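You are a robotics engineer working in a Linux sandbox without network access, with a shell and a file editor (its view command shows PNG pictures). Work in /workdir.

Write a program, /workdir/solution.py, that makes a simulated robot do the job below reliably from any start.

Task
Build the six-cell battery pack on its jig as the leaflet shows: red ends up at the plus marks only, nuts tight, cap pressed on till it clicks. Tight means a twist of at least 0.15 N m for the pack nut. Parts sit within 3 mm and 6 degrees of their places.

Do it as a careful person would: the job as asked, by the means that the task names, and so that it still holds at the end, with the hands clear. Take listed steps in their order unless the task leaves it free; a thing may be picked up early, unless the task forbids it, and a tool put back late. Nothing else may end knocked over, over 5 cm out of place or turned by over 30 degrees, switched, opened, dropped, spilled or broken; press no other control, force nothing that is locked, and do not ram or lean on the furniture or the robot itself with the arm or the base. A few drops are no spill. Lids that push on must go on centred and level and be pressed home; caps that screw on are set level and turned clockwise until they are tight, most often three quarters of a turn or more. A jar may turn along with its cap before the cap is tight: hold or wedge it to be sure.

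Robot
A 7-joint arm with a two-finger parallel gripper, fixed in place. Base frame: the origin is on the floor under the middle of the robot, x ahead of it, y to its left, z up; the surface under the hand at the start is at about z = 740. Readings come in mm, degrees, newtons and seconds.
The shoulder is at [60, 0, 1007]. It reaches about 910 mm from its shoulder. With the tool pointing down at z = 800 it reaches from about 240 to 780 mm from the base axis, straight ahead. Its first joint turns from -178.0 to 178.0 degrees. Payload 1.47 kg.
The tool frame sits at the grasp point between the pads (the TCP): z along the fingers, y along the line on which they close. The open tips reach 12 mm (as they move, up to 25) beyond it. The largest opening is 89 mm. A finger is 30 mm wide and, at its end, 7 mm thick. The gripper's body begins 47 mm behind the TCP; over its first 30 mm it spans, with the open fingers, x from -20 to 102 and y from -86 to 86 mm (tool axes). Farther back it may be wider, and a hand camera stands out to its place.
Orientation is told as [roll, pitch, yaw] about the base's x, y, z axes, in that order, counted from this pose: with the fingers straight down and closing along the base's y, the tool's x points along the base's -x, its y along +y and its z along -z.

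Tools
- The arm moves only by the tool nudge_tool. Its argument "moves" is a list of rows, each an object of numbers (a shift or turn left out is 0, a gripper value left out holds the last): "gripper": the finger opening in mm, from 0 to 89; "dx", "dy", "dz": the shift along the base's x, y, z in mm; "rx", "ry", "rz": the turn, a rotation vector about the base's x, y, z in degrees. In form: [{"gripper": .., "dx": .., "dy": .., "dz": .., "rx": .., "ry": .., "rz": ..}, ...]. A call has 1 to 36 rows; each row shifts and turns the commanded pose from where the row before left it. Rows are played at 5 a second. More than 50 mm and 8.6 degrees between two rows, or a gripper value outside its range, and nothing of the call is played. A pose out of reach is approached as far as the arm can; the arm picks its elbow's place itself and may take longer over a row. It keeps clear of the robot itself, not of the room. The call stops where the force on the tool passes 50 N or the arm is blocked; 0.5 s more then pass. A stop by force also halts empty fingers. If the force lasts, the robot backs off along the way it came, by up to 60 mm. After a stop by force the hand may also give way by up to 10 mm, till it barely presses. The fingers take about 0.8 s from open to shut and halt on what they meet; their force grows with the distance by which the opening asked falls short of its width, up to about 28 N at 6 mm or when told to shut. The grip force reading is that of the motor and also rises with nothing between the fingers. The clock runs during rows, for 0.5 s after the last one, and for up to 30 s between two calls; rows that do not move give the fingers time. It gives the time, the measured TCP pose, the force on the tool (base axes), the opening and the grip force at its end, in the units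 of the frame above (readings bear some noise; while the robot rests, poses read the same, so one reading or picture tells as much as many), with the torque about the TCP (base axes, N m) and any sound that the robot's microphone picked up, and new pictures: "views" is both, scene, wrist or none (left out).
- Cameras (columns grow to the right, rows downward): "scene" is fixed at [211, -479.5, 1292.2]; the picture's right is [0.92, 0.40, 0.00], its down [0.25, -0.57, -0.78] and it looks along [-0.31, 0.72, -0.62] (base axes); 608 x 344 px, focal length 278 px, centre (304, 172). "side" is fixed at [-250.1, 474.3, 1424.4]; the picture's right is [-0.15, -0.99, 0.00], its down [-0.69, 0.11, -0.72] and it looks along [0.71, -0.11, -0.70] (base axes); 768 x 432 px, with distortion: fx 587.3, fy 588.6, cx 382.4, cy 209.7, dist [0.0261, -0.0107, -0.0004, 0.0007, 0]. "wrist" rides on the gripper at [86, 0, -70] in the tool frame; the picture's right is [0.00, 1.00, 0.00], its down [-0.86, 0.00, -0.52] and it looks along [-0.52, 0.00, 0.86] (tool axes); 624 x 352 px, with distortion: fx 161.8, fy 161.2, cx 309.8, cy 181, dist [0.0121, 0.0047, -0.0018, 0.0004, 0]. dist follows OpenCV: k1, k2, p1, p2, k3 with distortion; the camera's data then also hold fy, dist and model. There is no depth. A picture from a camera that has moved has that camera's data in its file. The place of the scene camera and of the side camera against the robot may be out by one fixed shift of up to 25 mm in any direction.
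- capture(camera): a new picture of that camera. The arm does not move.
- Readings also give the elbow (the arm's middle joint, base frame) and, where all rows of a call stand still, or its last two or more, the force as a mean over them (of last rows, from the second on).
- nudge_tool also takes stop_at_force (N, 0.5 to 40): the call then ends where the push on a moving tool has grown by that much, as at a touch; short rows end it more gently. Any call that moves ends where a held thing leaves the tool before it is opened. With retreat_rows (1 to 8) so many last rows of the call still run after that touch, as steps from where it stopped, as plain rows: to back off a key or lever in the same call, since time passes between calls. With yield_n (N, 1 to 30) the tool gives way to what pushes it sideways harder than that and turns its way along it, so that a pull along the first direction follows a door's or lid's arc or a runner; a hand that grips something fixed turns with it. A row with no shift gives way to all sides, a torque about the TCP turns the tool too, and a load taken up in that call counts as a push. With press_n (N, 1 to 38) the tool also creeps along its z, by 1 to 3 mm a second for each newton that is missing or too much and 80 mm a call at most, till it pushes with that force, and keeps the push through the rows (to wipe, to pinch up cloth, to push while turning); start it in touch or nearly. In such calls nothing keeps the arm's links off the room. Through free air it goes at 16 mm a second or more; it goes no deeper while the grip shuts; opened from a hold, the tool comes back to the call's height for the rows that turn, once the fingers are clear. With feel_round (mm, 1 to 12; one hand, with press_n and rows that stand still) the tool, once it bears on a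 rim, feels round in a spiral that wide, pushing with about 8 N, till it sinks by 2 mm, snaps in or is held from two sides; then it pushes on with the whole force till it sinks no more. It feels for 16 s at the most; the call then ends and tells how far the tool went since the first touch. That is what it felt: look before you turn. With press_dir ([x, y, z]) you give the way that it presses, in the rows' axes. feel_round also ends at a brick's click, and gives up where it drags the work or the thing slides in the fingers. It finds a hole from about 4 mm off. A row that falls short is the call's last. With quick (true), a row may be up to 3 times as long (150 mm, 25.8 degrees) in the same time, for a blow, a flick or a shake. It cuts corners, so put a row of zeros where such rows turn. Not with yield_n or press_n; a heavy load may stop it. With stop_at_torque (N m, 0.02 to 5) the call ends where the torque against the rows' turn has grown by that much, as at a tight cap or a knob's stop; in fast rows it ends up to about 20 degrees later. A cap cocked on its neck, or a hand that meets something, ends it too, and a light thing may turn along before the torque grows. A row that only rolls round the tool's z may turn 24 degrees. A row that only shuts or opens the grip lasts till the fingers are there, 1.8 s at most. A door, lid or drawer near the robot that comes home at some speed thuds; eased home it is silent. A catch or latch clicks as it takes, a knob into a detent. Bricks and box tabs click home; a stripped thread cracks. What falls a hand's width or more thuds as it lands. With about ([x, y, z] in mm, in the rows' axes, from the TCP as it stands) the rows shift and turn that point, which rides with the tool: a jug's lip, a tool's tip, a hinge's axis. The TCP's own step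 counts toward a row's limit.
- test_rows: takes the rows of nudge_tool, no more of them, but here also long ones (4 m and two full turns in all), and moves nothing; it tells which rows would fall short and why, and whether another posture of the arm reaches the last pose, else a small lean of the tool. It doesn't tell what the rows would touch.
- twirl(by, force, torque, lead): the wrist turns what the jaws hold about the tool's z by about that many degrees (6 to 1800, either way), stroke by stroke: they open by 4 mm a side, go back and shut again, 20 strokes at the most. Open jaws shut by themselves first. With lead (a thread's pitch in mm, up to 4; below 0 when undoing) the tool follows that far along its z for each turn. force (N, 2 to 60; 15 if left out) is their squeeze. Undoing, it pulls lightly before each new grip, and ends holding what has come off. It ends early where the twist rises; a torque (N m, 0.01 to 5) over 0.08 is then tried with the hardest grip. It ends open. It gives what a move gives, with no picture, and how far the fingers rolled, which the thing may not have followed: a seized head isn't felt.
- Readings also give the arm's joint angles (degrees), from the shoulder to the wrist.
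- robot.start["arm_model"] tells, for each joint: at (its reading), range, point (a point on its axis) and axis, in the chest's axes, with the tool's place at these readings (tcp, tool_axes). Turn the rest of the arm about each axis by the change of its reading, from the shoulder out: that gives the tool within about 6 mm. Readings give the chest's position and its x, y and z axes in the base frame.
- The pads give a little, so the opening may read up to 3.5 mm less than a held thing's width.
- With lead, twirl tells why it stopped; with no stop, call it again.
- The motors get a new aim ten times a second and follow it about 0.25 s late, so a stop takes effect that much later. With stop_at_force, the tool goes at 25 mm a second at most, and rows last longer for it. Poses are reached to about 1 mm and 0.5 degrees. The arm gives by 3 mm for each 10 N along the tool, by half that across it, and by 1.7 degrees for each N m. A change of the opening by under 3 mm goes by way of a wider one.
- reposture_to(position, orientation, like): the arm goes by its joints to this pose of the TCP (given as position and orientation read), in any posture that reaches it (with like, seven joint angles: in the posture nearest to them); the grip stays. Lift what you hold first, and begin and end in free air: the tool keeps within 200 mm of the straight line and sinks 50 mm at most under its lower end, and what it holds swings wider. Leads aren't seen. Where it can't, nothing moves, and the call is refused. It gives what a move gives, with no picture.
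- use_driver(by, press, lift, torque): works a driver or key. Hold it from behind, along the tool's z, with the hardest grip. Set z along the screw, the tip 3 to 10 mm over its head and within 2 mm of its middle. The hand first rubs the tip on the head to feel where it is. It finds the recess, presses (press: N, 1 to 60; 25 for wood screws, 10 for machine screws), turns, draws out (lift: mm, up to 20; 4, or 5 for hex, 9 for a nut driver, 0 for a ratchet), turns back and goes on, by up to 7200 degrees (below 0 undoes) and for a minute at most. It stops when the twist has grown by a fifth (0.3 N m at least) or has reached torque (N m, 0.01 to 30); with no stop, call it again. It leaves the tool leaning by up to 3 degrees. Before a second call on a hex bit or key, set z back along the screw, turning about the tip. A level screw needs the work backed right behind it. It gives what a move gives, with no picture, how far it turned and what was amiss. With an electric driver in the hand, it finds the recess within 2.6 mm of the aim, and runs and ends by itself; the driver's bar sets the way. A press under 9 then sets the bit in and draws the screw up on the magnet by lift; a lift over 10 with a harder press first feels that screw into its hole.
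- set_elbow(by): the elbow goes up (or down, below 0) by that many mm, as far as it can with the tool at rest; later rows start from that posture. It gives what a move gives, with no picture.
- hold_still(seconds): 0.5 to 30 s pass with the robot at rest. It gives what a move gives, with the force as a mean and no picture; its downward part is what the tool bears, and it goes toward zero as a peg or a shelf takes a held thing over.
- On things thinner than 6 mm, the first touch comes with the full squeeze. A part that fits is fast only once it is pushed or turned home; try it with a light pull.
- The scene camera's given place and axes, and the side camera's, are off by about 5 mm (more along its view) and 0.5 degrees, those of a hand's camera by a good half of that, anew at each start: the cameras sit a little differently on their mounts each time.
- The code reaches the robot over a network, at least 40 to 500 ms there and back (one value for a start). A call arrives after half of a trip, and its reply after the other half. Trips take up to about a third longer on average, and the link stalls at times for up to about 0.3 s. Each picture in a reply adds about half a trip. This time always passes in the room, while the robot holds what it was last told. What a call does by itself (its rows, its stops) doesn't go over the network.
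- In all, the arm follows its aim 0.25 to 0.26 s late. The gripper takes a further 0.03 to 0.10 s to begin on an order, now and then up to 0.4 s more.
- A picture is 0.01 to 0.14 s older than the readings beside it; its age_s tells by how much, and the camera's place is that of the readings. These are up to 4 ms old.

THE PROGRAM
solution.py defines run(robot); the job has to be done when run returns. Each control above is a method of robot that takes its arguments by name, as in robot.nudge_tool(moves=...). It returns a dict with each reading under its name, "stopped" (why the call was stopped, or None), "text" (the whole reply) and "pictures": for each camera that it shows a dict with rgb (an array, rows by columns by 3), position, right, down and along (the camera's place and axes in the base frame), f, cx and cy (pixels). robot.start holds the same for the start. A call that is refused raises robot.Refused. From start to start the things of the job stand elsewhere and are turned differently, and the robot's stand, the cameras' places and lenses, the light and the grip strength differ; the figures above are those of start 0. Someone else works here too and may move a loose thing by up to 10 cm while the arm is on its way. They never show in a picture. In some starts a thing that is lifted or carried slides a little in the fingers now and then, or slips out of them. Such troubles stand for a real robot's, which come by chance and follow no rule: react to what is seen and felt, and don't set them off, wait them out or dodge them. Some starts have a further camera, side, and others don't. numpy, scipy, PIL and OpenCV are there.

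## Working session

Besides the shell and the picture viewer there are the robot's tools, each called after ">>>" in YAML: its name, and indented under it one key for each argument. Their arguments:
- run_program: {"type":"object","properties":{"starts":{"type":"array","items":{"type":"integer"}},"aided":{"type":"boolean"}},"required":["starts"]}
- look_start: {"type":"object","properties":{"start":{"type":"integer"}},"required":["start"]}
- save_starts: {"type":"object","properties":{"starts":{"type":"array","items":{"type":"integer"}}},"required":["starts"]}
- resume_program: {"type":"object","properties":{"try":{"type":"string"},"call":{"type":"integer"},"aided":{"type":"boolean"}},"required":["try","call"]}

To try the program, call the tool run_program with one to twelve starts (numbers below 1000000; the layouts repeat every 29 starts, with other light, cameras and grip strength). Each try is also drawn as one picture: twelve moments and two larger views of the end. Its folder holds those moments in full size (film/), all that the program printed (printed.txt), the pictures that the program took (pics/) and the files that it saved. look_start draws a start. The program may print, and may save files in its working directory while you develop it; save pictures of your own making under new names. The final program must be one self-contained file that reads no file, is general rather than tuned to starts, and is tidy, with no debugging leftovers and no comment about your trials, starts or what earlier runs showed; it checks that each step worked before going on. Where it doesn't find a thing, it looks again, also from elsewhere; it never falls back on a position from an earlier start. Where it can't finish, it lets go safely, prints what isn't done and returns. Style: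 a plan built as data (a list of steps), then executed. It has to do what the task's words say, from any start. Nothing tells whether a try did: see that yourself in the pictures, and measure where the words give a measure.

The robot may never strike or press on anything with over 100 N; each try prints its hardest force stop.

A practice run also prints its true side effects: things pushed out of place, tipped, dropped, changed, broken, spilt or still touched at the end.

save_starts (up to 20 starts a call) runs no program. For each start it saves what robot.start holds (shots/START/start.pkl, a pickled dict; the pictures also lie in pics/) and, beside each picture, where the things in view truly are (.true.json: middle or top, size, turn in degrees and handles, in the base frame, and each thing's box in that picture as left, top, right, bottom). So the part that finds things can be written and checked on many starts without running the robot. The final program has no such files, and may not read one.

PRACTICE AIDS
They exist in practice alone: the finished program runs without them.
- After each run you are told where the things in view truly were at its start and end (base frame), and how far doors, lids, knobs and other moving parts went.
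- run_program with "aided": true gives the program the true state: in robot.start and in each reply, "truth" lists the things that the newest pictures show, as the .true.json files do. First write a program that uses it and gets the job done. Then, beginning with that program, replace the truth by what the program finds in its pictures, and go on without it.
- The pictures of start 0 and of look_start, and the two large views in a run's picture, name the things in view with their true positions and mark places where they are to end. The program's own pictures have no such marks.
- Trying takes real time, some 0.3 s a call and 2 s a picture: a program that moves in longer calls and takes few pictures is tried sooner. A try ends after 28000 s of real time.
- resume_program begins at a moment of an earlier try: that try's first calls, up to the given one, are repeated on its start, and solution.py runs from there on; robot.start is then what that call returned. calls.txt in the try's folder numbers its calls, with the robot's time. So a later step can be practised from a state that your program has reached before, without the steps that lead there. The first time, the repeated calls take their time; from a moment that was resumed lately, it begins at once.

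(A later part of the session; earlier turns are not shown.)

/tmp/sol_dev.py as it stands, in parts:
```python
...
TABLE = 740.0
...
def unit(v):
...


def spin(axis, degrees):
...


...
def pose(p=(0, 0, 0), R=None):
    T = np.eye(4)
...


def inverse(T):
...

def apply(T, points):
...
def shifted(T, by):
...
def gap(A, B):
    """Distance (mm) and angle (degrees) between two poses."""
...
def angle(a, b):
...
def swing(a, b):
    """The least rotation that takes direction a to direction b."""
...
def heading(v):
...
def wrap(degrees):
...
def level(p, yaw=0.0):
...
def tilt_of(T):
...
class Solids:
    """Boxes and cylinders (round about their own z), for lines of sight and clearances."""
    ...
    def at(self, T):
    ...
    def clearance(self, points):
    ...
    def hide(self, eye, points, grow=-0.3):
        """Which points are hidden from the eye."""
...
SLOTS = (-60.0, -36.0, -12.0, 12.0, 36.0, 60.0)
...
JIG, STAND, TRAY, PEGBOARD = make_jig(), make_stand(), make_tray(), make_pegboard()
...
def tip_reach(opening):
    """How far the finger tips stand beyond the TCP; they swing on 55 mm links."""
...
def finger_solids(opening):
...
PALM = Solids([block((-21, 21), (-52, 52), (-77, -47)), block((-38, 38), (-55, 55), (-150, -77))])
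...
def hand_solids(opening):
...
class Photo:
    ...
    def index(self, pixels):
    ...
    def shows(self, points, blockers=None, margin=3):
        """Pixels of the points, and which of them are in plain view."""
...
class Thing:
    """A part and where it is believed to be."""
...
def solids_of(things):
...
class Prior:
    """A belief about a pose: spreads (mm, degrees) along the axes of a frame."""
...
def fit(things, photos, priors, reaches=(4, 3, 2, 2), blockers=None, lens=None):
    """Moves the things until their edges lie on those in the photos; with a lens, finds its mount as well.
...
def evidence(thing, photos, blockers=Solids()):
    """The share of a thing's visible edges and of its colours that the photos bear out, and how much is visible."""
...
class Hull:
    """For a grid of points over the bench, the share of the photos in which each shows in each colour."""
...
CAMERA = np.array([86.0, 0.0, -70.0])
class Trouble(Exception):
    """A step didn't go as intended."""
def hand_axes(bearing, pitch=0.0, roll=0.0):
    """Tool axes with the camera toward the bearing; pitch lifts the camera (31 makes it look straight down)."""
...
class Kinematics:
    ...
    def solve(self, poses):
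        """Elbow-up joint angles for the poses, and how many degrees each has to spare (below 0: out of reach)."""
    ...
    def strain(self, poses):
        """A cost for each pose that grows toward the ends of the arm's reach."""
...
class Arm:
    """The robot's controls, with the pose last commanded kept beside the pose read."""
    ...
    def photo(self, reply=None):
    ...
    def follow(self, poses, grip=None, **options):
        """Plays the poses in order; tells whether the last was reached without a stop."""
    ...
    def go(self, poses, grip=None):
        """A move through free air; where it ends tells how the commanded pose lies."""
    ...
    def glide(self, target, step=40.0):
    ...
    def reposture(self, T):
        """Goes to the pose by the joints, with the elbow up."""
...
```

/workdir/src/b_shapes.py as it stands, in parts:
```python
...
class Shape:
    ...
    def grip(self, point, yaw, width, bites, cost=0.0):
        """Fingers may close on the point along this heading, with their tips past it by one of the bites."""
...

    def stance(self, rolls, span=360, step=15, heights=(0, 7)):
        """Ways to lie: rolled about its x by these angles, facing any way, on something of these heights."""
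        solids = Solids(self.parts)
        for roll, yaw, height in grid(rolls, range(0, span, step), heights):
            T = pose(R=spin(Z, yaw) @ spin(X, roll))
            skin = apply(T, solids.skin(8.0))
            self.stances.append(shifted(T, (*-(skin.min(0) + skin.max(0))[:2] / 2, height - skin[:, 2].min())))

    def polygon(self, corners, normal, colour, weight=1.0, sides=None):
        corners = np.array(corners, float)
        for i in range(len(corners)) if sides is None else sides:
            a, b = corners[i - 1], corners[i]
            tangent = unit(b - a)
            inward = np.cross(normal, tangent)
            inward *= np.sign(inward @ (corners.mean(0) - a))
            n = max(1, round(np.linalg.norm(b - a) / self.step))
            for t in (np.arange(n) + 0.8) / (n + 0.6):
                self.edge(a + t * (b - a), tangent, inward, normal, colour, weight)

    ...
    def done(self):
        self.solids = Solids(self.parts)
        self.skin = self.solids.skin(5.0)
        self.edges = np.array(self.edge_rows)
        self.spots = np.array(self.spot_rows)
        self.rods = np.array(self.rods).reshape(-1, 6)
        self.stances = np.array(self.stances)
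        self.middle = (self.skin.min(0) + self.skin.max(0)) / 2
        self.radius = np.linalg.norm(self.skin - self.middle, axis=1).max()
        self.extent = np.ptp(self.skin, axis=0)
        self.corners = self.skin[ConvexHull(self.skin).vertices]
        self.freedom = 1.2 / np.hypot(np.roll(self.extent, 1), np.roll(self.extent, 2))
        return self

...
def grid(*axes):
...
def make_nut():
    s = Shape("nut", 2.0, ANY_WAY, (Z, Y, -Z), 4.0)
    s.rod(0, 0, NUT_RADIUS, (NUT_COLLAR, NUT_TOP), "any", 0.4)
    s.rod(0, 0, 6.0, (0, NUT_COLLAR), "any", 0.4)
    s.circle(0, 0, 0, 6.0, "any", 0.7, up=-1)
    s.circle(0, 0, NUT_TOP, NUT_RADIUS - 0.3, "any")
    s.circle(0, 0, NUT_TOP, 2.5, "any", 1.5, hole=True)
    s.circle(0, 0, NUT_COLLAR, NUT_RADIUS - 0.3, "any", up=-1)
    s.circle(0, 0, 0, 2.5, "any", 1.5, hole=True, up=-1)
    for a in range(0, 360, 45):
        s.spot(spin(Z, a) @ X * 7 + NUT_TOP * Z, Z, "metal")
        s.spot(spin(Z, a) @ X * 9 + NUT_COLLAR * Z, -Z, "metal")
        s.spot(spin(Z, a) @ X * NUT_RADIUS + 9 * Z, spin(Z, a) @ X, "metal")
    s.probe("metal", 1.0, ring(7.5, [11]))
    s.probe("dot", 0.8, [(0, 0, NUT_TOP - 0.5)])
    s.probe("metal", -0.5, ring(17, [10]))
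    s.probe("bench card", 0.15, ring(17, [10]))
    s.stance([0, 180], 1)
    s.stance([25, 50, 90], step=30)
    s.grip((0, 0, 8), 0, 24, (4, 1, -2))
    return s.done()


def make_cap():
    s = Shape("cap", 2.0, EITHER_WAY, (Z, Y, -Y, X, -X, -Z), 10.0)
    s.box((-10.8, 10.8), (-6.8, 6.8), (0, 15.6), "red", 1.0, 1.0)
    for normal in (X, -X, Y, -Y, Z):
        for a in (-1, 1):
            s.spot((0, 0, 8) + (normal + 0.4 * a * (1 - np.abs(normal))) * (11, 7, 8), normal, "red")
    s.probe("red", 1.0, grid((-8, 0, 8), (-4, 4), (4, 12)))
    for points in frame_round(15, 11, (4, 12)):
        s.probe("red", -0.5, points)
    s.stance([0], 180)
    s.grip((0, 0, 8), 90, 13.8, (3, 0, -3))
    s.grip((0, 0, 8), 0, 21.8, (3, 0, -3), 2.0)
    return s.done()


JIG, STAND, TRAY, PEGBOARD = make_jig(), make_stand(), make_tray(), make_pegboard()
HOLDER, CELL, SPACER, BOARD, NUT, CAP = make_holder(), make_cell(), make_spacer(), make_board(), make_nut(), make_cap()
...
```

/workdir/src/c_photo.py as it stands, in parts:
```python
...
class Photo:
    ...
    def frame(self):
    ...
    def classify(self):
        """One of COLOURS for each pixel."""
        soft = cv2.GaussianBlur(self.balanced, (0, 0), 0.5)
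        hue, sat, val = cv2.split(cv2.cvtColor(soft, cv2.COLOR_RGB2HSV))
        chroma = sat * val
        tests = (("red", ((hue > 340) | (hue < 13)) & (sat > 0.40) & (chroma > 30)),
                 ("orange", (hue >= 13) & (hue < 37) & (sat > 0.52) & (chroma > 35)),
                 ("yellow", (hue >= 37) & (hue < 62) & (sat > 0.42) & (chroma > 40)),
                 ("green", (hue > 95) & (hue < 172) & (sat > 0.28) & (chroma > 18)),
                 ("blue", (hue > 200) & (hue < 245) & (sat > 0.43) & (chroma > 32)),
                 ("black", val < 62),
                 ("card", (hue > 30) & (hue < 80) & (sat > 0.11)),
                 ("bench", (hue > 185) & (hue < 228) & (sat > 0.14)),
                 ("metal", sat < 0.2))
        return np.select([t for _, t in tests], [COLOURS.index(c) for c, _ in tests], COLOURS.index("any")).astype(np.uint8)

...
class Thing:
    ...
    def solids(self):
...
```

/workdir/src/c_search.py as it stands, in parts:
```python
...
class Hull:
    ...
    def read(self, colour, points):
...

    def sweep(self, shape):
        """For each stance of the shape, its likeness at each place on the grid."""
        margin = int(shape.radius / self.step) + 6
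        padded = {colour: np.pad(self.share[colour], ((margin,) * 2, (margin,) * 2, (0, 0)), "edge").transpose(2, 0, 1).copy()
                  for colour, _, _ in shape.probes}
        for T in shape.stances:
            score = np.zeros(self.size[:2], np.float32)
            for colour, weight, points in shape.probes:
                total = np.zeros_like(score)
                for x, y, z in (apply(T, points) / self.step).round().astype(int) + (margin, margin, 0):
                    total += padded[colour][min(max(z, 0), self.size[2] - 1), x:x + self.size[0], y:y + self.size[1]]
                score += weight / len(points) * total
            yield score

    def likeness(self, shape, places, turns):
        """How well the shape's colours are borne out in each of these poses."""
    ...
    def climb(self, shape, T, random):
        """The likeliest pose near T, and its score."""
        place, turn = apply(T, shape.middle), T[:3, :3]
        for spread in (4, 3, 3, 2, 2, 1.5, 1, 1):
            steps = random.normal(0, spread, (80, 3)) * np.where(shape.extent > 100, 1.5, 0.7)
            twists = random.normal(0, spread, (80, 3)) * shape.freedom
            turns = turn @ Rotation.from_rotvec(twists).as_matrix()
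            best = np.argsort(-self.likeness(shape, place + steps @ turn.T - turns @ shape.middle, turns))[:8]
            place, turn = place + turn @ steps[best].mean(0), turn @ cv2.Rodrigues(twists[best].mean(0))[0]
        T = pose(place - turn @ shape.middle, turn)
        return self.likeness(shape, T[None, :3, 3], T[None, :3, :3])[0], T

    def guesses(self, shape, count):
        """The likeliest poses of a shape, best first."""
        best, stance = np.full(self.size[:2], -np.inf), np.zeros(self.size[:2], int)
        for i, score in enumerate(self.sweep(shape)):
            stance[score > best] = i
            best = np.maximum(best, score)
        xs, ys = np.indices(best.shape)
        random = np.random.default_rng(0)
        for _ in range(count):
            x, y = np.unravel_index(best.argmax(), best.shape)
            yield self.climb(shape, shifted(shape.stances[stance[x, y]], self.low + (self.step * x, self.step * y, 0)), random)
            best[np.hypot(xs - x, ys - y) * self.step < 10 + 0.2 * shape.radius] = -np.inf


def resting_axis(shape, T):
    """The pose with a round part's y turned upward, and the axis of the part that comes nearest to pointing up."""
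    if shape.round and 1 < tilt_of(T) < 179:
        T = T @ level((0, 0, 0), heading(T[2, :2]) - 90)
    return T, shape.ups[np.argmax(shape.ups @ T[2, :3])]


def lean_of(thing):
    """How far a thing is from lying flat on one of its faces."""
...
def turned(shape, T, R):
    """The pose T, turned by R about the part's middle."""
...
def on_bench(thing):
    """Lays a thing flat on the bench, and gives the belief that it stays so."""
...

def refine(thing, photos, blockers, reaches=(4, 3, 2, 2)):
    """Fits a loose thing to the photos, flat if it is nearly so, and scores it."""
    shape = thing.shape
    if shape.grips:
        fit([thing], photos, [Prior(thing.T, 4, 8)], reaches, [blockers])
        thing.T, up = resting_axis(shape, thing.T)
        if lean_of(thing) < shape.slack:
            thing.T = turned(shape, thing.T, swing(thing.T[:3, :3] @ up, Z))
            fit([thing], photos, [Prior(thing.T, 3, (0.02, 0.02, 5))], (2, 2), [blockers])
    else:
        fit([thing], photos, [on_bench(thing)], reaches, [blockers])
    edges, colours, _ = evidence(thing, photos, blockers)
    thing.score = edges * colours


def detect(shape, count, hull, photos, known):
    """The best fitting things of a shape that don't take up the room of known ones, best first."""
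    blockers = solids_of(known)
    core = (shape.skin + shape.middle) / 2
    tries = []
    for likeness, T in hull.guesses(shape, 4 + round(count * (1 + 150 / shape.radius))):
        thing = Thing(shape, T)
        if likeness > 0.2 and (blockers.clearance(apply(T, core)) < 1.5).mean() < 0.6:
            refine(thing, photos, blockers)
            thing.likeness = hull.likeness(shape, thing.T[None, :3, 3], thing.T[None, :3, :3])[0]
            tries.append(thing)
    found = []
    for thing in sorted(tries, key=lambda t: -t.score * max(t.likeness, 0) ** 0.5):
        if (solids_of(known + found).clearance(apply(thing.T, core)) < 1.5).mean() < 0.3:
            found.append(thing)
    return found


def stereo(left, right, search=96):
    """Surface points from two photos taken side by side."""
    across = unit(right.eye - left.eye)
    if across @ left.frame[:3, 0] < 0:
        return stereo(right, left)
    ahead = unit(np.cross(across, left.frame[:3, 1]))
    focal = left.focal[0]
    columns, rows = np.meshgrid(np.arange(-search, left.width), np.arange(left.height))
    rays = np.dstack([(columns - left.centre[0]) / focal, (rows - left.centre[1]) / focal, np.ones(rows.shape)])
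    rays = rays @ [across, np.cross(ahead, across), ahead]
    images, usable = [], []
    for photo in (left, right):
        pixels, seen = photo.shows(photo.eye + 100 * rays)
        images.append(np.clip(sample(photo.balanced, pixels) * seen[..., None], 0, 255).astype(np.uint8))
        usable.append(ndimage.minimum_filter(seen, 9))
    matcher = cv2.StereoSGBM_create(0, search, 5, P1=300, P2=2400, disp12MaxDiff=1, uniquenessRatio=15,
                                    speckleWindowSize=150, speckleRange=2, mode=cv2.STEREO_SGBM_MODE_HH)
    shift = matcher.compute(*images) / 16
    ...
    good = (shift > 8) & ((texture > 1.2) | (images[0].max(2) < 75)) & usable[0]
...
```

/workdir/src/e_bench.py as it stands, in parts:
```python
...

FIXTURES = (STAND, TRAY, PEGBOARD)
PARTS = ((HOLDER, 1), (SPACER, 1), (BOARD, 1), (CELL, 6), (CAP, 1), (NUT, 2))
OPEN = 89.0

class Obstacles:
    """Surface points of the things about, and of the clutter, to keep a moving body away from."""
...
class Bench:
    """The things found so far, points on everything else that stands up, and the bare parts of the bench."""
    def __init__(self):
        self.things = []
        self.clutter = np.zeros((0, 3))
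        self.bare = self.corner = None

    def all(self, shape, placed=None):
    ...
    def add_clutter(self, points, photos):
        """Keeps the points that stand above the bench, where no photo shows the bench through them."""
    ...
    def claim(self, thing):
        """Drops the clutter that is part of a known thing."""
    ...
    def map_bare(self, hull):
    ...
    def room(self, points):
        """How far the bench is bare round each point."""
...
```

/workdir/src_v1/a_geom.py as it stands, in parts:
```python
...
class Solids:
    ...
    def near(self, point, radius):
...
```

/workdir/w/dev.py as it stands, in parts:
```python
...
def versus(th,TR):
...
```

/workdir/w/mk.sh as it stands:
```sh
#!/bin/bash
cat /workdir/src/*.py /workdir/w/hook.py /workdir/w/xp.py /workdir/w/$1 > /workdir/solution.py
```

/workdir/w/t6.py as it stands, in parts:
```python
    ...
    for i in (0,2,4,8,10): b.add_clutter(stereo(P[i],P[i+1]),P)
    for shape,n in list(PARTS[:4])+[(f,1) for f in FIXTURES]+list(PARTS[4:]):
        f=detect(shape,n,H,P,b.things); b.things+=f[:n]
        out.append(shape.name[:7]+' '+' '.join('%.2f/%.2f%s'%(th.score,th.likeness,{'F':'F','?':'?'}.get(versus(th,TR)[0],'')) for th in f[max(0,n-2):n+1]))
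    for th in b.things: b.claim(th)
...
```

View /workdir/w/a.png

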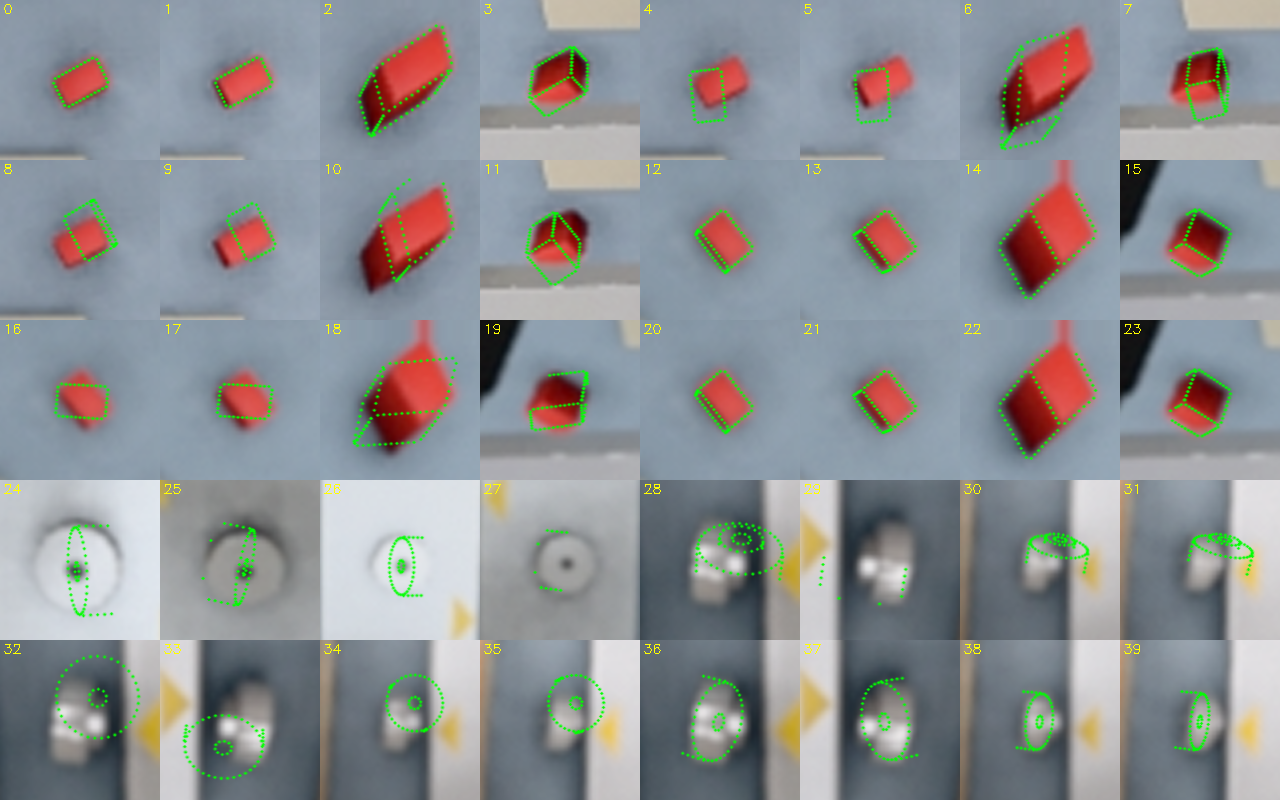

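```bash
cd /workdir && python3 - <<'E'
p='src/b_shapes.py'; s=open(p).read()
a=s.index('    def stance('); b=s.index('    def polygon(')
s=s[:a]+'''    def stance(self, rolls, span=360, step=15, heights=(0, 7), axis=X):
        """Ways to lie, one family for each roll about the axis: facing any way, on something of these heights."""
        skin = Solids(self.parts).skin(8.0)
        for roll in rolls:
            family = []
            for yaw, height in grid(range(0, span, step), heights):
                R = spin(Z, yaw) @ spin(axis, roll)
                low, high = (skin @ R.T).min(0), (skin @ R.T).max(0)
                family.append(pose((*-(low + high)[:2] / 2, height - low[2]), R))
            self.stances.append(family)

'''+s[b:]
s=s.replace("        self.stances = np.array(self.stances)\n","")
s=s.replace('''    s.stance([25, 50, 90], step=30)
''','''    s.stance([25, 50], step=30, heights=(0, 4))
    s.stance([90, -90], 180)
''')
s=s.replace('''    s.stance([0], 180)
    s.grip((0, 0, 8), 90, 13.8''','''    s.stance([0, 180, 90, -90], 180)
    s.stance([90, -90], 180, axis=Y)
    s.grip((0, 0, 8), 90, 13.8''')
s=s.replace('''    for normal in (X, -X, Y, -Y, Z):
        for a in (-1, 1):''','''    s.polygon([(-8.3, -4.3, 0), (8.3, -4.3, 0), (8.3, 4.3, 0), (-8.3, 4.3, 0)], -Z, "any")
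    s.polygon([(-10.8, -6.8, 0), (10.8, -6.8, 0), (10.8, 6.8, 0), (-10.8, 6.8, 0)], -Z, "red")
    for normal in (X, -X, Y, -Y, Z):
        for a in (-1, 1):''')
s=s.replace('''        self.freedom = 1.2''','''        self.small = self.radius < 20
        self.freedom = 1.2''')
open(p,'w').write(s)

p='src/c_search.py'; s=open(p).read()
s=s.replace('''    def sweep(self, shape):
        """For each stance of the shape, its likeness at each place on the grid."""''','''    def sweep(self, shape, stances):
        """For each of the stances, the shape's likeness at each place on the grid."""''').replace('for T in shape.stances:','for T in stances:')
s=s.replace('''            twists = random.normal(0, spread, (80, 3)) * shape.freedom
            turns = turn @ Rotation.from_rotvec(twists).as_matrix()
''','''            twists = (random.normal(0, spread, (80, 3)) * shape.freedom) @ turn.T * (Z if shape.small else 1)
            turns = Rotation.from_rotvec(twists).as_matrix() @ turn
''').replace("turn @ cv2.Rodrigues(twists[best].mean(0))[0]","cv2.Rodrigues(twists[best].mean(0))[0] @ turn")
a=s.index('    def guesses('); b=s.index('def resting_axis')
s=s[:a]+'''    def guesses(self, shape, count):
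        """The likeliest poses of a shape, so many for each way to lie, with their likenesses."""
        xs, ys = np.indices(self.size[:2])
        random = np.random.default_rng(0)
        for family in shape.stances:
            scores = np.array(list(self.sweep(shape, family)))
            best, stance = scores.max(0), scores.argmax(0)
            for _ in range(count):
                x, y = np.unravel_index(best.argmax(), best.shape)
                if best[x, y] > 0.2:
                    yield self.climb(shape, shifted(family[stance[x, y]], self.low + self.step * np.array([x, y, 0])), random)
                best[np.hypot(xs - x, ys - y) * self.step < 10 + 0.2 * shape.radius] = 0


'''+s[b:]
a=s.index('def refine('); b=s.index('def stereo(')
s=s[:a]+'''def refine(thing, photos, blockers, reaches=(4, 3, 2, 2)):
    """Fits a thing to the nearest photos that show it, flat if it is nearly so, and scores it."""
    shape, middle = thing.shape, thing.middle
    photos = [photo for photo in photos if not shape.small or photo.shows(middle[None])[1][0]]
    photos = sorted(photos, key=lambda photo: np.linalg.norm(photo.eye - middle))[:6 if shape.small else 9]
    if shape.grips:
        fit([thing], photos, [Prior(thing.T, 4, 8)], reaches, [blockers])
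        thing.T, up = resting_axis(shape, thing.T)
        if lean_of(thing) < shape.slack:
            thing.T = turned(shape, thing.T, swing(thing.T[:3, :3] @ up, Z))
            fit([thing], photos, [Prior(thing.T, 3, (0.02, 0.02, 5))], (2, 2), [blockers])
    else:
        fit([thing], photos, [on_bench(thing)], reaches, [blockers])
    edges, colours, amount = evidence(thing, photos, blockers)
    thing.score = edges * colours
    return amount * (thing.score - 0.3)


def detect(shape, count, hull, photos, known, hints=()):
    """Things of a shape that fit the photos and don't take up the room of known ones, best first."""
    blockers = solids_of(known)
    core = (shape.skin + shape.middle) / 2
    tries = []
    for T in [*hints, *(T for _, T in hull.guesses(shape, count))]:
        thing = Thing(shape, T)
        if (blockers.clearance(apply(T, core)) < 1.5).mean() < 0.6:
            tries.append((refine(thing, photos, blockers), thing))
    found = []
    for _, thing in sorted(tries, key=lambda entry: -entry[0]):
        sunk = TABLE - apply(thing.T, shape.corners)[:, 2].min()
        if sunk < 4 and (solids_of(known + found).clearance(apply(thing.T, core)) < 1.5).mean() < 0.3:
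            thing.likeness = hull.likeness(shape, thing.T[None, :3, 3], thing.T[None, :3, :3])[0]
            found.append(thing)
    return sorted(found, key=lambda thing: -thing.score * max(thing.likeness, 0) ** 0.5)


'''+s[b:]
open(p,'w').write(s)
p='src/e_bench.py'; s=open(p).read()
s=s.replace('''FIXTURES = (STAND, TRAY, PEGBOARD)
PARTS = ((HOLDER, 1), (SPACER, 1), (BOARD, 1), (CELL, 6), (CAP, 1), (NUT, 2))
''','''# Each shape, how many there are, and how many guesses of each stance to try when all the bench is searched.
KIT = ((HOLDER, 1, 3), (SPACER, 1, 2), (BOARD, 1, 2), (CELL, 6, 9), (STAND, 1, 4), (TRAY, 1, 4), (PEGBOARD, 1, 4),
       (CAP, 1, 6), (NUT, 2, 14))
''')
open(p,'w').write(s)
E
cd w; python3 - <<'E'
s=open('t6.py').read()
s=s.replace("for shape,n in list(PARTS[:4])+[(f,1) for f in FIXTURES]+list(PARTS[4:]):","for shape,n,k in KIT:").replace("detect(shape,n,H","detect(shape,k,H")
s=s.replace("{'F':'F','?':'?'}.get(versus(th,TR)[0],'')","{'F':'F','?':'?'}.get(versus(th,TR)[0],'')+('(%d)'%tilt_of(th.T) if shape.small else '')")
open('t6.py','w').write(s)
E
python3 t6.py
```

```text
017_start0 23s cell 0.51/0.89 0.33/0.76 0.15/0.53F | cell st 0.79/0.64 0.20/0.69F | parts t 0.48/0.69 | nut tra 0.77/0.96 0.55/0.66F | cap 0.57/0.48(90) 0.44/0.42F(90) | nut 0.82/1.86(15) 0.68/1.83(5) 0.38/1.14F(8) | [0.1 1.5 4.2] dz 1.1 False
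017_start1 22s cell 0.52/0.88 0.37/0.79 0.16/0.66F | cell st 0.82/0.65 0.24/0.54F | parts t 0.71/0.88 | nut tra 0.80/0.96 0.48/0.63F | cap 0.72/0.75(0) 0.48/0.61F(23) | nut 0.78/1.63(13) 0.68/1.86(0) 0.39/1.26F(89) | [-1.2  0.7  3.4] dz 0.9 False
017_start10 20s cell 0.62/0.64 0.51/0.84 0.15/0.52F | cell st 0.82/0.70 0.25/0.52F | parts t 0.69/0.83 | nut tra 0.82/0.97 0.35/0.68F | cap 0.71/0.78(0) 0.53/0.51F(0) | nut 0.81/1.87(0) 0.75/1.84(0) 0.38/1.09F(77) | [ 2.8  0.3 -3.6] dz 0.7 False
017_start11 22s cell 0.57/0.62 0.54/0.63 0.12/0.68F | cell st 0.74/0.62 0.20/0.47F | parts t 0.57/0.74 | nut tra 0.82/0.98 0.34/0.65F | cap 0.60/0.80(0) 0.43/0.50F(0) | nut 0.76/1.87(0) 0.62/1.23(7) 0.36/1.10F(15) | [ 0.  -2.2 -4.6] dz 1.4 False
017_start12 20s cell 0.53/0.91? 0.60/0.70? 0.22/0.75? | cell st 0.78/0.67? 0.17/0.66? | parts t 0.28/0.91? | nut tra 0.83/0.98? 0.55/0.64? | cap 0.65/0.74?(0) 0.47/0.62?(12) | nut 0.70/1.79?(0) 0.38/1.44?(168) 0.39/1.34?(85) | [-1.5  1.1  3.7] dz 0.0 False
017_start14 23s cell 0.54/0.95 0.49/0.85 0.13/0.64F | cell st 0.82/0.73 0.21/0.52F | parts t 0.24/0.88 | nut tra 0.77/0.97 0.35/0.68F | cap 0.65/0.72(0) 0.51/0.39F(79) | nut 0.65/1.80(0) 0.38/1.11F(90) 0.35/0.96F(4) | [ 3.2  0.8 -1.7] dz 0.5 False
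017_start3 23s cell 0.53/0.85 0.61/0.59 0.18/0.74F | cell st 0.87/0.71 0.19/0.71F | parts t 0.71/0.86 | nut tra 0.65/0.76 0.13/0.65F | cap 0.71/0.75(0) 0.49/0.45F(84) | nut 0.81/1.81(5) 0.65/1.83(16) 0.37/1.16F(7) | [0.6 2.5 1. ] dz 0.5 False
017_start7 23s cell 0.57/0.62 0.46/0.78 0.20/0.58F | cell st 0.77/0.68 0.20/0.53F | parts t 0.47/0.64 | nut tra 0.79/0.97 0.26/0.65F | cap 0.52/0.54F(0) 0.51/0.42F(88) | nut 0.75/1.80(4) 0.72/1.89(6) 0.35/1.44F(78) | [-2.3  1.2 -7.1] dz 1.0 False
017_start8 22s cell 0.37/0.76 0.36/0.73 0.12/0.69F | cell st 0.77/0.58 0.19/0.55F | parts t 0.58/0.76 | nut tra 0.81/0.98 0.25/0.76F | cap 0.51/0.41F(71) 0.49/0.40F(14) | nut 0.86/1.81(0) 0.76/1.60(0) 0.38/1.09F(75) | [ 2.7  3.3 -3.4] dz 0.8 False
017_start9 20s cell 0.49/0.91 0.45/0.76 0.13/0.54F | cell st 0.81/0.63 0.22/0.57F | parts t 0.62/0.82 | nut tra 0.79/0.98 0.53/0.61F | cap 0.70/0.74(0) 0.41/0.46F(84) | nut 0.78/1.81(0) 0.76/1.84(0) 0.42/0.88F(79) | [0.9 2.2 5.5] dz 0.6 False
```

```bash
cd /workdir && python3 - <<'E'
p='src/c_photo.py'; s=open(p).read()
s=s.replace('''& (sat > 0.40) & (chroma > 30)),''','''& (sat > 0.40) & (chroma > 16)),''')
open(p,'w').write(s)
E
cat > src/f_mover.py <<'E'


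# ---------------------------------------------------------------- moving among the things

Grasp = namedtuple("Grasp", "cost hold width opening")
Move = namedtuple("Move", "cost grasp goal blockers")
PITCHES = (0, 12, -12, 25, -25, 40, -40, 55, -55, 70)
STANDOFF = 40.0


def grasps_of(thing):
    """Ways to grip a thing as it lies, plainest first; each hold is the tool's pose in the thing's frame."""
    shape, R = thing.shape, thing.T[:3, :3]
    up = shape.ups[np.argmax(shape.ups @ R[2])]
    grasps = []
    for (point, across, width, bites, cost), side, pitch in itertools.product(shape.grips, (1, -1), PITCHES):
        y = side * across
        z = spin(y, pitch) @ -up
        tilt = angle(R @ z, -Z)
        if abs(y @ up) < 0.1 and tilt < 80 and (point - shape.middle) @ up > -35 + shape.extent[2] / 3:
            for (rank, bite), spare in itertools.product(enumerate(bites), (18, 9)):
                hold = pose(point + z * (bite - tip_reach(width)), np.c_[np.cross(y, z), y, z])
                grasps.append(Grasp(cost + (abs(pitch) + tilt) / 15 + 1.5 * rank + 9 / spare, hold, width, width + spare))
    return grasps


def way_out(T):
    """The most upward direction in which the fingers slide off what is between them."""
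    return unit(Z - T[:3, 1] * T[2, 1])


class Mover:
    """Chooses grips and routes that keep the hand, and what it holds, off everything else."""

    def __init__(self, robot):
        self.arm, self.bench = Arm(robot), Bench()
        self.kinematics = self.arm.kinematics
        self.held = self.hold = None

    def body(self, opening):
        hand = hand_solids(opening)
        return hand + self.held.shape.solids.at(inverse(self.hold)) if self.held else hand

    def raised(self, T, height):
        """The pose at that height, moved away from the shoulder if it would be too near."""
        outward = unit((T[:3, 3] - self.kinematics.shoulder) * (1, 1, 0))
        poses = [shifted(T, (height - T[2, 3]) * Z + distance * outward) for distance in range(0, 121, 15)]
        return poses[np.argmax(self.kinematics.solve(poses)[1] > 0)]

    def travel(self, target, opening=None):
        """Up as far as needed, across, and down to the target."""
        between, start = self.kinematics.between, self.arm.aim
        obstacles = self.bench.obstacles(self.held)
        body = self.body(max(opening or 0, self.arm.opening))
        for height in np.arange(max(start[2, 3], target[2, 3]), 1120, 15):
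            up, over = self.raised(start, height), self.raised(target, height)
            if obstacles.gaps(body, [up] + between(up, over, 25)).min() > 14:
                break
        else:
            raise Trouble("there is no clear way")
        step = 30 if self.held else 45
        if gap(start, up)[0] > 2:
            self.arm.glide(up, step)
        self.arm.go(between(up, over, step) + [over] + between(over, target, 25) + [target], opening)

    def crowding(self, obstacles, T, opening, movable):
        """The cost of bringing the open hand to T, and the movable things that are in its way."""
        gaps = obstacles.gaps(hand_solids(opening), [shifted(T, d * way_out(T)) for d in (0, 18, STANDOFF)], 12.0)
        blockers = [thing for thing, distance in zip(obstacles.things, gaps) if distance < 2 and thing in movable]
        fixed = np.array([thing not in blockers for thing in obstacles.things] + [True, False])
        if gaps[fixed].min() < 0.8 or gaps[-1] < 1.5:
            return np.inf, []
        return (((12 - gaps[fixed]) / 5) ** 2).sum() + 50 * len(blockers), blockers

    def in_the_way(self, thing, T, heights, margin, movable):
        """The movable things that the thing would meet at these heights over the pose T."""
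        gaps = Obstacles(movable, np.zeros((0, 3))).gaps(thing.shape.solids, [shifted(T, h * Z) for h in heights])
        return [other for other, distance in zip(movable, gaps) if distance < margin]

    def choose(self, thing, goals, movable):
        """The best grip that takes the thing to one of the goals, given as (cost, pose), or None."""
        grasps = grasps_of(thing)
        if not grasps or not goals:
            return None
        tools = [thing.T @ grasp.hold for grasp in grasps]
        costs = [grasp.cost for grasp in grasps] + self.kinematics.strain(tools)
        here, there = self.bench.obstacles(), self.bench.obstacles(thing)
        best, known = Move(np.inf, None, None, []), {}
        for i in np.argsort(costs):
            if costs[i] >= best.cost:
                break
            grasp = grasps[i]
            cost, blockers = self.crowding(here, tools[i], grasp.opening, movable)
            cost += costs[i]
            if cost >= best.cost:
                continue
            ends = [T @ grasp.hold for _, T in goals]
            strains = self.kinematics.strain(ends) + [extra for extra, _ in goals]
            for j in np.argsort(strains):
                if cost + strains[j] >= best.cost:
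                    break
                key = (grasp.width, *ends[j][:3].round(2).ravel())
                if key not in known:
                    known[key] = self.crowding(there, ends[j], grasp.width + 10, movable)
                if cost + strains[j] + known[key][0] < best.cost:
                    best = Move(cost + strains[j] + known[key][0], grasp, goals[j][1], known[key][1] + blockers)
        if best.grasp is None:
            return None
        return best._replace(blockers=self.in_the_way(thing, best.goal, (0, 15, 30, 45), 4.0, movable)
                             + self.in_the_way(thing, thing.T, (6, 15, 30), -2.0, movable) + best.blockers)

    def free_places(self, thing, up, keep_off):
        """Poses on bare bench, as (cost, pose), in which the thing rests with that axis of its own up."""
        shape = thing.shape
        stance = pose(R=swing(up, Z))
        skin = apply(stance, shape.skin)
        stance = shifted(stance, (*-apply(stance, shape.middle)[:2], -skin[:, 2].min()))
        outline = apply(stance, shape.skin[::max(1, len(shape.skin) // 60)])
        spots = np.array(grid(*(np.arange(-360, 361, 30) + c for c in self.bench.jig.T[:2, 3]), [TABLE]))
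        reach = np.linalg.norm((spots - self.kinematics.shoulder)[:, :2], axis=1)
        costs = (np.linalg.norm(spots - thing.middle, axis=1) + 2 * np.maximum(np.abs(reach - 480) - 100, 0)) / 100
        others = solids_of(self.bench.others(thing))
        costs += np.maximum(70 - solids_of(keep_off).clearance(spots), 0) / 8
        costs += np.maximum(50 - np.minimum(self.bench.room(spots), others.clearance(spots)), 0) / 10
        places = []
        for i in np.argsort(costs):
            for yaw in range(0, 360, 30):
                footprint = apply(level(spots[i], yaw), outline)
                if self.bench.room(footprint).min() > 10 and others.clearance(footprint).min() > 18:
                    places.append((costs[i], level(spots[i], yaw) @ stance))
            if len(places) > 70:
                break
        return places
E
cat > src/g_scout.py <<'E'


# ---------------------------------------------------------------- looking

# Camera places in the jig's frame, the camera's side, and its pitch. Each high one gives a stereo pair.
SURVEY = (((-30, -110, 280), 180, 25), ((-250, -110, 300), 180, 25), ((-220, 30, 300), 180, 30),
          ((-70, -20, 190), 180, 5), ((70, -20, 190), 0, 5), ((60, 30, 280), 0, 20), ((200, -100, 300), 0, 25))
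CAMERA_AXES = np.array([[0.0, 1.0, 0.0], [-0.86, 0.0, -0.52], [-0.52, 0.0, 0.86]])
SURE = 0.42


class Scout(Mover):
    """Finds the things with the hand camera and keeps track of them."""

    def photo(self):
        """Takes a photo, and doubts the things that it should show but doesn't."""
        photo = self.arm.photo()
        if self.held:
            self.held.T = self.arm.tool @ inverse(self.hold)
        for thing in self.bench.others(self.held):
            if not thing.placed and np.linalg.norm(thing.middle - photo.eye) < 260:
                edges, colours, amount = evidence(thing, [photo], solids_of(self.bench.others(thing)))
                thing.doubtful |= amount > 25 and edges < 0.25 and colours < 0.4
        return photo

    def look(self, targets, count=2, beyond=72.0, subject=None, facing=None):
        """Photos of the target points from well separated sides, with them so far beyond the fingers."""
        point = (targets.min(0) + targets.max(0)) / 2
        outward = self.kinematics.bearing(point)
        views, costs = [], []
        for side, pitch, out in grid(range(-140, 141, 28), (0, 20, -15, 40), (0, 60, -60, 120, -120)):
            R = hand_axes(outward + side, pitch)
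            views.append(pose(point - R @ (10, 0, beyond) + spin(Z, outward) @ (out, 0, 0), R))
            costs.append(abs(pitch) / 25 + abs(out) / 30)
        costs = costs + self.kinematics.strain(views)
        eyes = np.array([apply(T, CAMERA) for T in views])
        if facing is not None:
            costs += 25 * np.maximum(0.6 - unit(eyes - point) @ facing, 0)
        obstacles, blockers = self.bench.obstacles(), solids_of(self.bench.others(subject))
        hand, photos = finger_solids(OPEN) + PALM, []
        for _ in range(count):
            order = costs + [gap(T, self.arm.aim)[1] / 120 for T in views]
            for photo in photos:
                order += [max(55 - angle(eye - point, photo.eye - point), 0) / 6 for eye in eyes]
            best = (np.inf, None)
            for i in np.argsort(order):
                if order[i] >= best[0]:
                    break
                q = (apply(inverse(views[i]), targets) - CAMERA) @ CAMERA_AXES.T
                seen = (np.abs(q[:, :2]) < q[:, 2:] * (1.5, 0.85)).all(1)
                seen &= ~(blockers + hand.at(views[i])).hide(eyes[i], targets)
                cost = order[i] + 12 * (1 - seen.mean())
                if cost < best[0] and obstacles.gaps(hand_solids(OPEN), [views[i]]).min() > 14:
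                    best = (cost, views[i])
            if best[1] is not None:
                self.travel(best[1], OPEN)
                photos.append(self.photo())
        if not photos and beyond < 200:
            return self.look(targets, count, beyond + 50, subject, facing)
        return photos

    def look_at(self, thing, count=2):
        return self.look(apply(thing.T, thing.shape.spots[:, :3]), count, subject=thing)

    def spot_jig(self, photos, centre, reach):
        """The best match for the jig; where its arrow is hidden, that is taken to face the robot."""
        best = Thing(JIG, level(centre))
        for _, T in Hull(photos, centre, reach, 4, 20).guesses(JIG, 4):
            for twin in (T, T @ level((0, 0, 0), 180)):
                jig = Thing(JIG, twin)
                fit([jig], photos, [Prior(on_bench(jig).T, (8, 8, 1), (0.1, 0.1, 5))])
                edges, colours, _ = evidence(jig, photos)
                jig.score = edges + 0.3 * colours + 0.03 * np.sign(jig.T[:2, 1] @ jig.T[:2, 3]) - 0.03
                best = max(best, jig, key=lambda thing: thing.score)
        return best

    def find_jig(self):
        """Rises to a good posture and looks round from there until it sees the jig."""
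        arm, shoulder = self.arm, self.kinematics.shoulder
        jig = self.spot_jig([arm.photo(arm.robot.start)], (400, 100, TABLE), 520)
        rise = max(1040 - arm.aim[2, 3], 0)
        arm.follow([shifted(arm.aim, rise * share * Z) for share in np.linspace(0, 1, int(rise / 40) + 2)], OPEN)
        first = np.clip(self.kinematics.bearing(arm.aim[:3, 3]), -20, 50)
        for bearing in (first, 45, 10, -25):
            T = pose(shoulder * (1, 1, 0) + spin(Z, bearing) @ (400, 0, 1020), hand_axes(bearing + 90, 20))
            arm.reposture(T) if bearing is first else arm.glide(T)
            if jig.score < 0.75:
                jig = max(jig, self.spot_jig([arm.photo()], (400, 100, TABLE), 520), key=lambda thing: thing.score)
            if jig.score >= 0.75:
                break
        if jig.score < 0.6:
            raise Trouble("the jig wasn't found")
        self.bench.jig, self.bench.things = jig, [jig]

    def sweep_bench(self):
        """Photos of all the bench round the jig, and its stereo pairs."""
        jig, photos, pairs = self.bench.jig, [], []
        for place, side, pitch in SURVEY:
            R = hand_axes(heading(jig.T[:3, 0]) + side, pitch)
            views = [pose(apply(jig.T, place + step * Y) - R @ CAMERA, R) for step in ((0, 50) if place[2] > 200 else (0,))]
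            if self.kinematics.solve(views)[1].min() > -5:
                for T in views:
                    self.travel(T, OPEN)
                    photos.append(self.arm.photo())
                if len(views) == 2:
                    pairs.append(photos[-2:])
        return photos, pairs

    def survey(self):
        """Calibrates the camera on the jig, and takes stock of the parts and of all that stands about."""
        bench, jig = self.bench, self.bench.jig
        photos, pairs = self.sweep_bench()
        fit([jig], photos, [on_bench(jig)], (6, 5, 4, 3, 2, 2), lens=self.arm.lens)
        if evidence(jig, photos)[0] < 0.4:
            bench.jig.T = self.spot_jig(photos, jig.middle, 200).T
            raise Trouble("the jig isn't where it was seen")
        for pair in pairs:
            bench.add_clutter(stereo(*pair), photos)
        hull = Hull(photos, jig.middle, 400, 4)
        bench.map_bare(hull)
        bench.things = [jig]
        for shape, count, tries in KIT:
            found = detect(shape, tries, hull, photos, bench.things)
            found.sort(key=lambda thing: np.linalg.norm(thing.middle - jig.middle) > 375)
            bench.leads[shape] = [thing.T for thing in found[count:count + 5]]
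            bench.things += found[:count]
            for thing in found[:count]:
                thing.doubtful = bool(shape.grips) and thing.score < 0.55
            if shape.grips:
                bench.missing += [Thing(shape, None) for _ in range(len(found), count)]
        firm = [thing for thing in bench.things if thing.score > 0.55 and not thing.shape.small]
        priors = [Prior(thing.T, 2, 0.5) if thing.shape.grips else on_bench(thing) for thing in firm]
        fit(firm, photos, priors, (3, 2, 2), [solids_of(bench.others(thing)) for thing in firm], self.arm.lens)
        for thing in bench.things:
            if not thing.doubtful:
                bench.claim(thing)

    def examine(self, thing, T):
        """Looks closely for the thing at and round T; if it is there, notes its pose and gives the photos."""
        shape, bench = thing.shape, self.bench
        for _ in range(3):
            guess = Thing(shape, T)
            photos = self.look(apply(T, shape.spots[:, :3]), 3 if shape.small else 2, subject=thing)
            hull = Hull(photos, guess.middle, 130, 3)
            found = detect(shape, 2, hull, photos, bench.others(thing), [T])
            found = [other for other in found if other.score > 0.7 * SURE and other.likeness > 0.25]
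            self.log("examine", thing, guess, found)
            if not found:
                return None
            T = found[0].T
            if np.linalg.norm(found[0].middle - guess.middle) < 25:
                if found[0].score < SURE:
                    return None
                thing.T, thing.score, thing.doubtful = T, found[0].score, False
                bench.claim(thing)
                return photos
        return None

    def leads(self, thing):
        """Poses in which the thing may be: as last known, then from ever wider looks."""
        shape, bench = thing.shape, self.bench
        if thing.T is not None:
            last = thing.middle
            yield thing.T
            photos = self.look(last[None], 3, 170)
            found = detect(shape, 4, Hull(photos, last, 240, 3), photos, bench.others(thing))
            yield from [other.T for other in found[:3] if other.score > SURE]
        while bench.leads[shape]:
            yield bench.leads[shape].pop(0)
        photos, _ = self.sweep_bench()
        found = detect(shape, 12, Hull(photos, bench.jig.middle, 440, 4), photos, bench.others(thing))
        yield from [other.T for other in found[:6]]

    def locate(self, thing):
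        """Finds a loose thing, and gives close photos of it."""
        for T in self.leads(thing):
            photos = self.examine(thing, T)
            if photos:
                if thing in self.bench.missing:
                    self.bench.missing.remove(thing)
                    self.bench.things.append(thing)
                return photos
            if thing in self.bench.things:
                self.bench.things.remove(thing)
                self.bench.missing.append(thing)
        thing.T = None
        raise Trouble(f"the {thing.shape.name} wasn't found")

    def settle_doubts(self):
        for thing in [thing for thing in self.bench.things if thing.doubtful]:
            try:
                self.locate(thing)
            except Trouble as trouble:
                print(trouble)

    def log(self, *what):
        pass
E
python3 - <<'E'
p='/workdir/src/e_bench.py'; s=open(p).read()
s=s.replace('''        self.things = []
        self.clutter = np.zeros((0, 3))
        self.bare = self.corner = None
''','''        self.jig, self.things, self.missing, self.leads = None, [], [], {}
        self.clutter = np.zeros((0, 3))
        self.bare = self.corner = self.step = None
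''')
open(p,'w').write(s)
E
cat >> w/hook.py <<'E'
NAMES={'cell holder':'holder','battery cell':'cell','cell spacer':'spacer','contact board':'board','pack nut':'nut','connector cap':'cap','cell stand':'cell stand','nut board':'nut tray','pack parts board':'parts tray'}
def versus(th,reply):
    c=[t for t in reply.get('truth',[]) if NAMES.get(t['name'])==th.shape.name]
    if not c: return '? tilt %.0f'%tilt_of(th.T)
    t=min(c,key=lambda t:np.linalg.norm(th.middle-t['centre'])); d=th.middle-t['centre']
    if np.linalg.norm(d)>15: return 'FALSE'
    return 'd%s dyaw %.0f tilt %.0f/%d'%(np.round(d,1),wrap(heading(th.T[:3,0])-t['yaw']) if not th.shape.round else 0,tilt_of(th.T),t['tilt'])
E
cat > w/e13.py <<'E'
def experiment(spy):
    S=Scout(spy); out=open('notes.txt','w')
    def log(what,thing,guess,found):
        r=spy.log[-1][1]
        print(len(spy.log)-1,what,thing.shape.name,guess.middle.round(),' | '.join('%.2f/%.2f %s'%(f.score,f.likeness,versus(f,r)) for f in found[:3]),file=out,flush=True)
    S.log=log
    S.find_jig(); S.survey()
    print([(t.shape.name,round(t.score,2)) for t in S.bench.things],len(S.bench.clutter),file=out)
    S.settle_doubts()
    for t in list(S.bench.things):
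        if t.shape in (NUT,CAP,HOLDER,BOARD) or t in S.bench.all(CELL)[::3]:
            try: S.locate(t)
            except Trouble as e: print(e,file=out)
            if t.shape is HOLDER:
                spy.tag='marks'; side=-np.sign(t.T[:2,1]@t.T[:2,3]); S.look(apply(t.T,[(x,15*side,16) for x in SLOTS]),1,subject=t,facing=side*t.T[:3,1]); spy.tag=''
    print('doubts',[t.shape.name for t in S.bench.things if t.doubtful],file=out)
    _pickle.dump(([(th.shape.name,th.T) for th in S.bench.things],S.arm.lens.mount,S.bench.clutter),open('world.pkl','wb'))
E
w/mk.sh e13.py && python3 -c "import solution"
```

```text
(no output)
```

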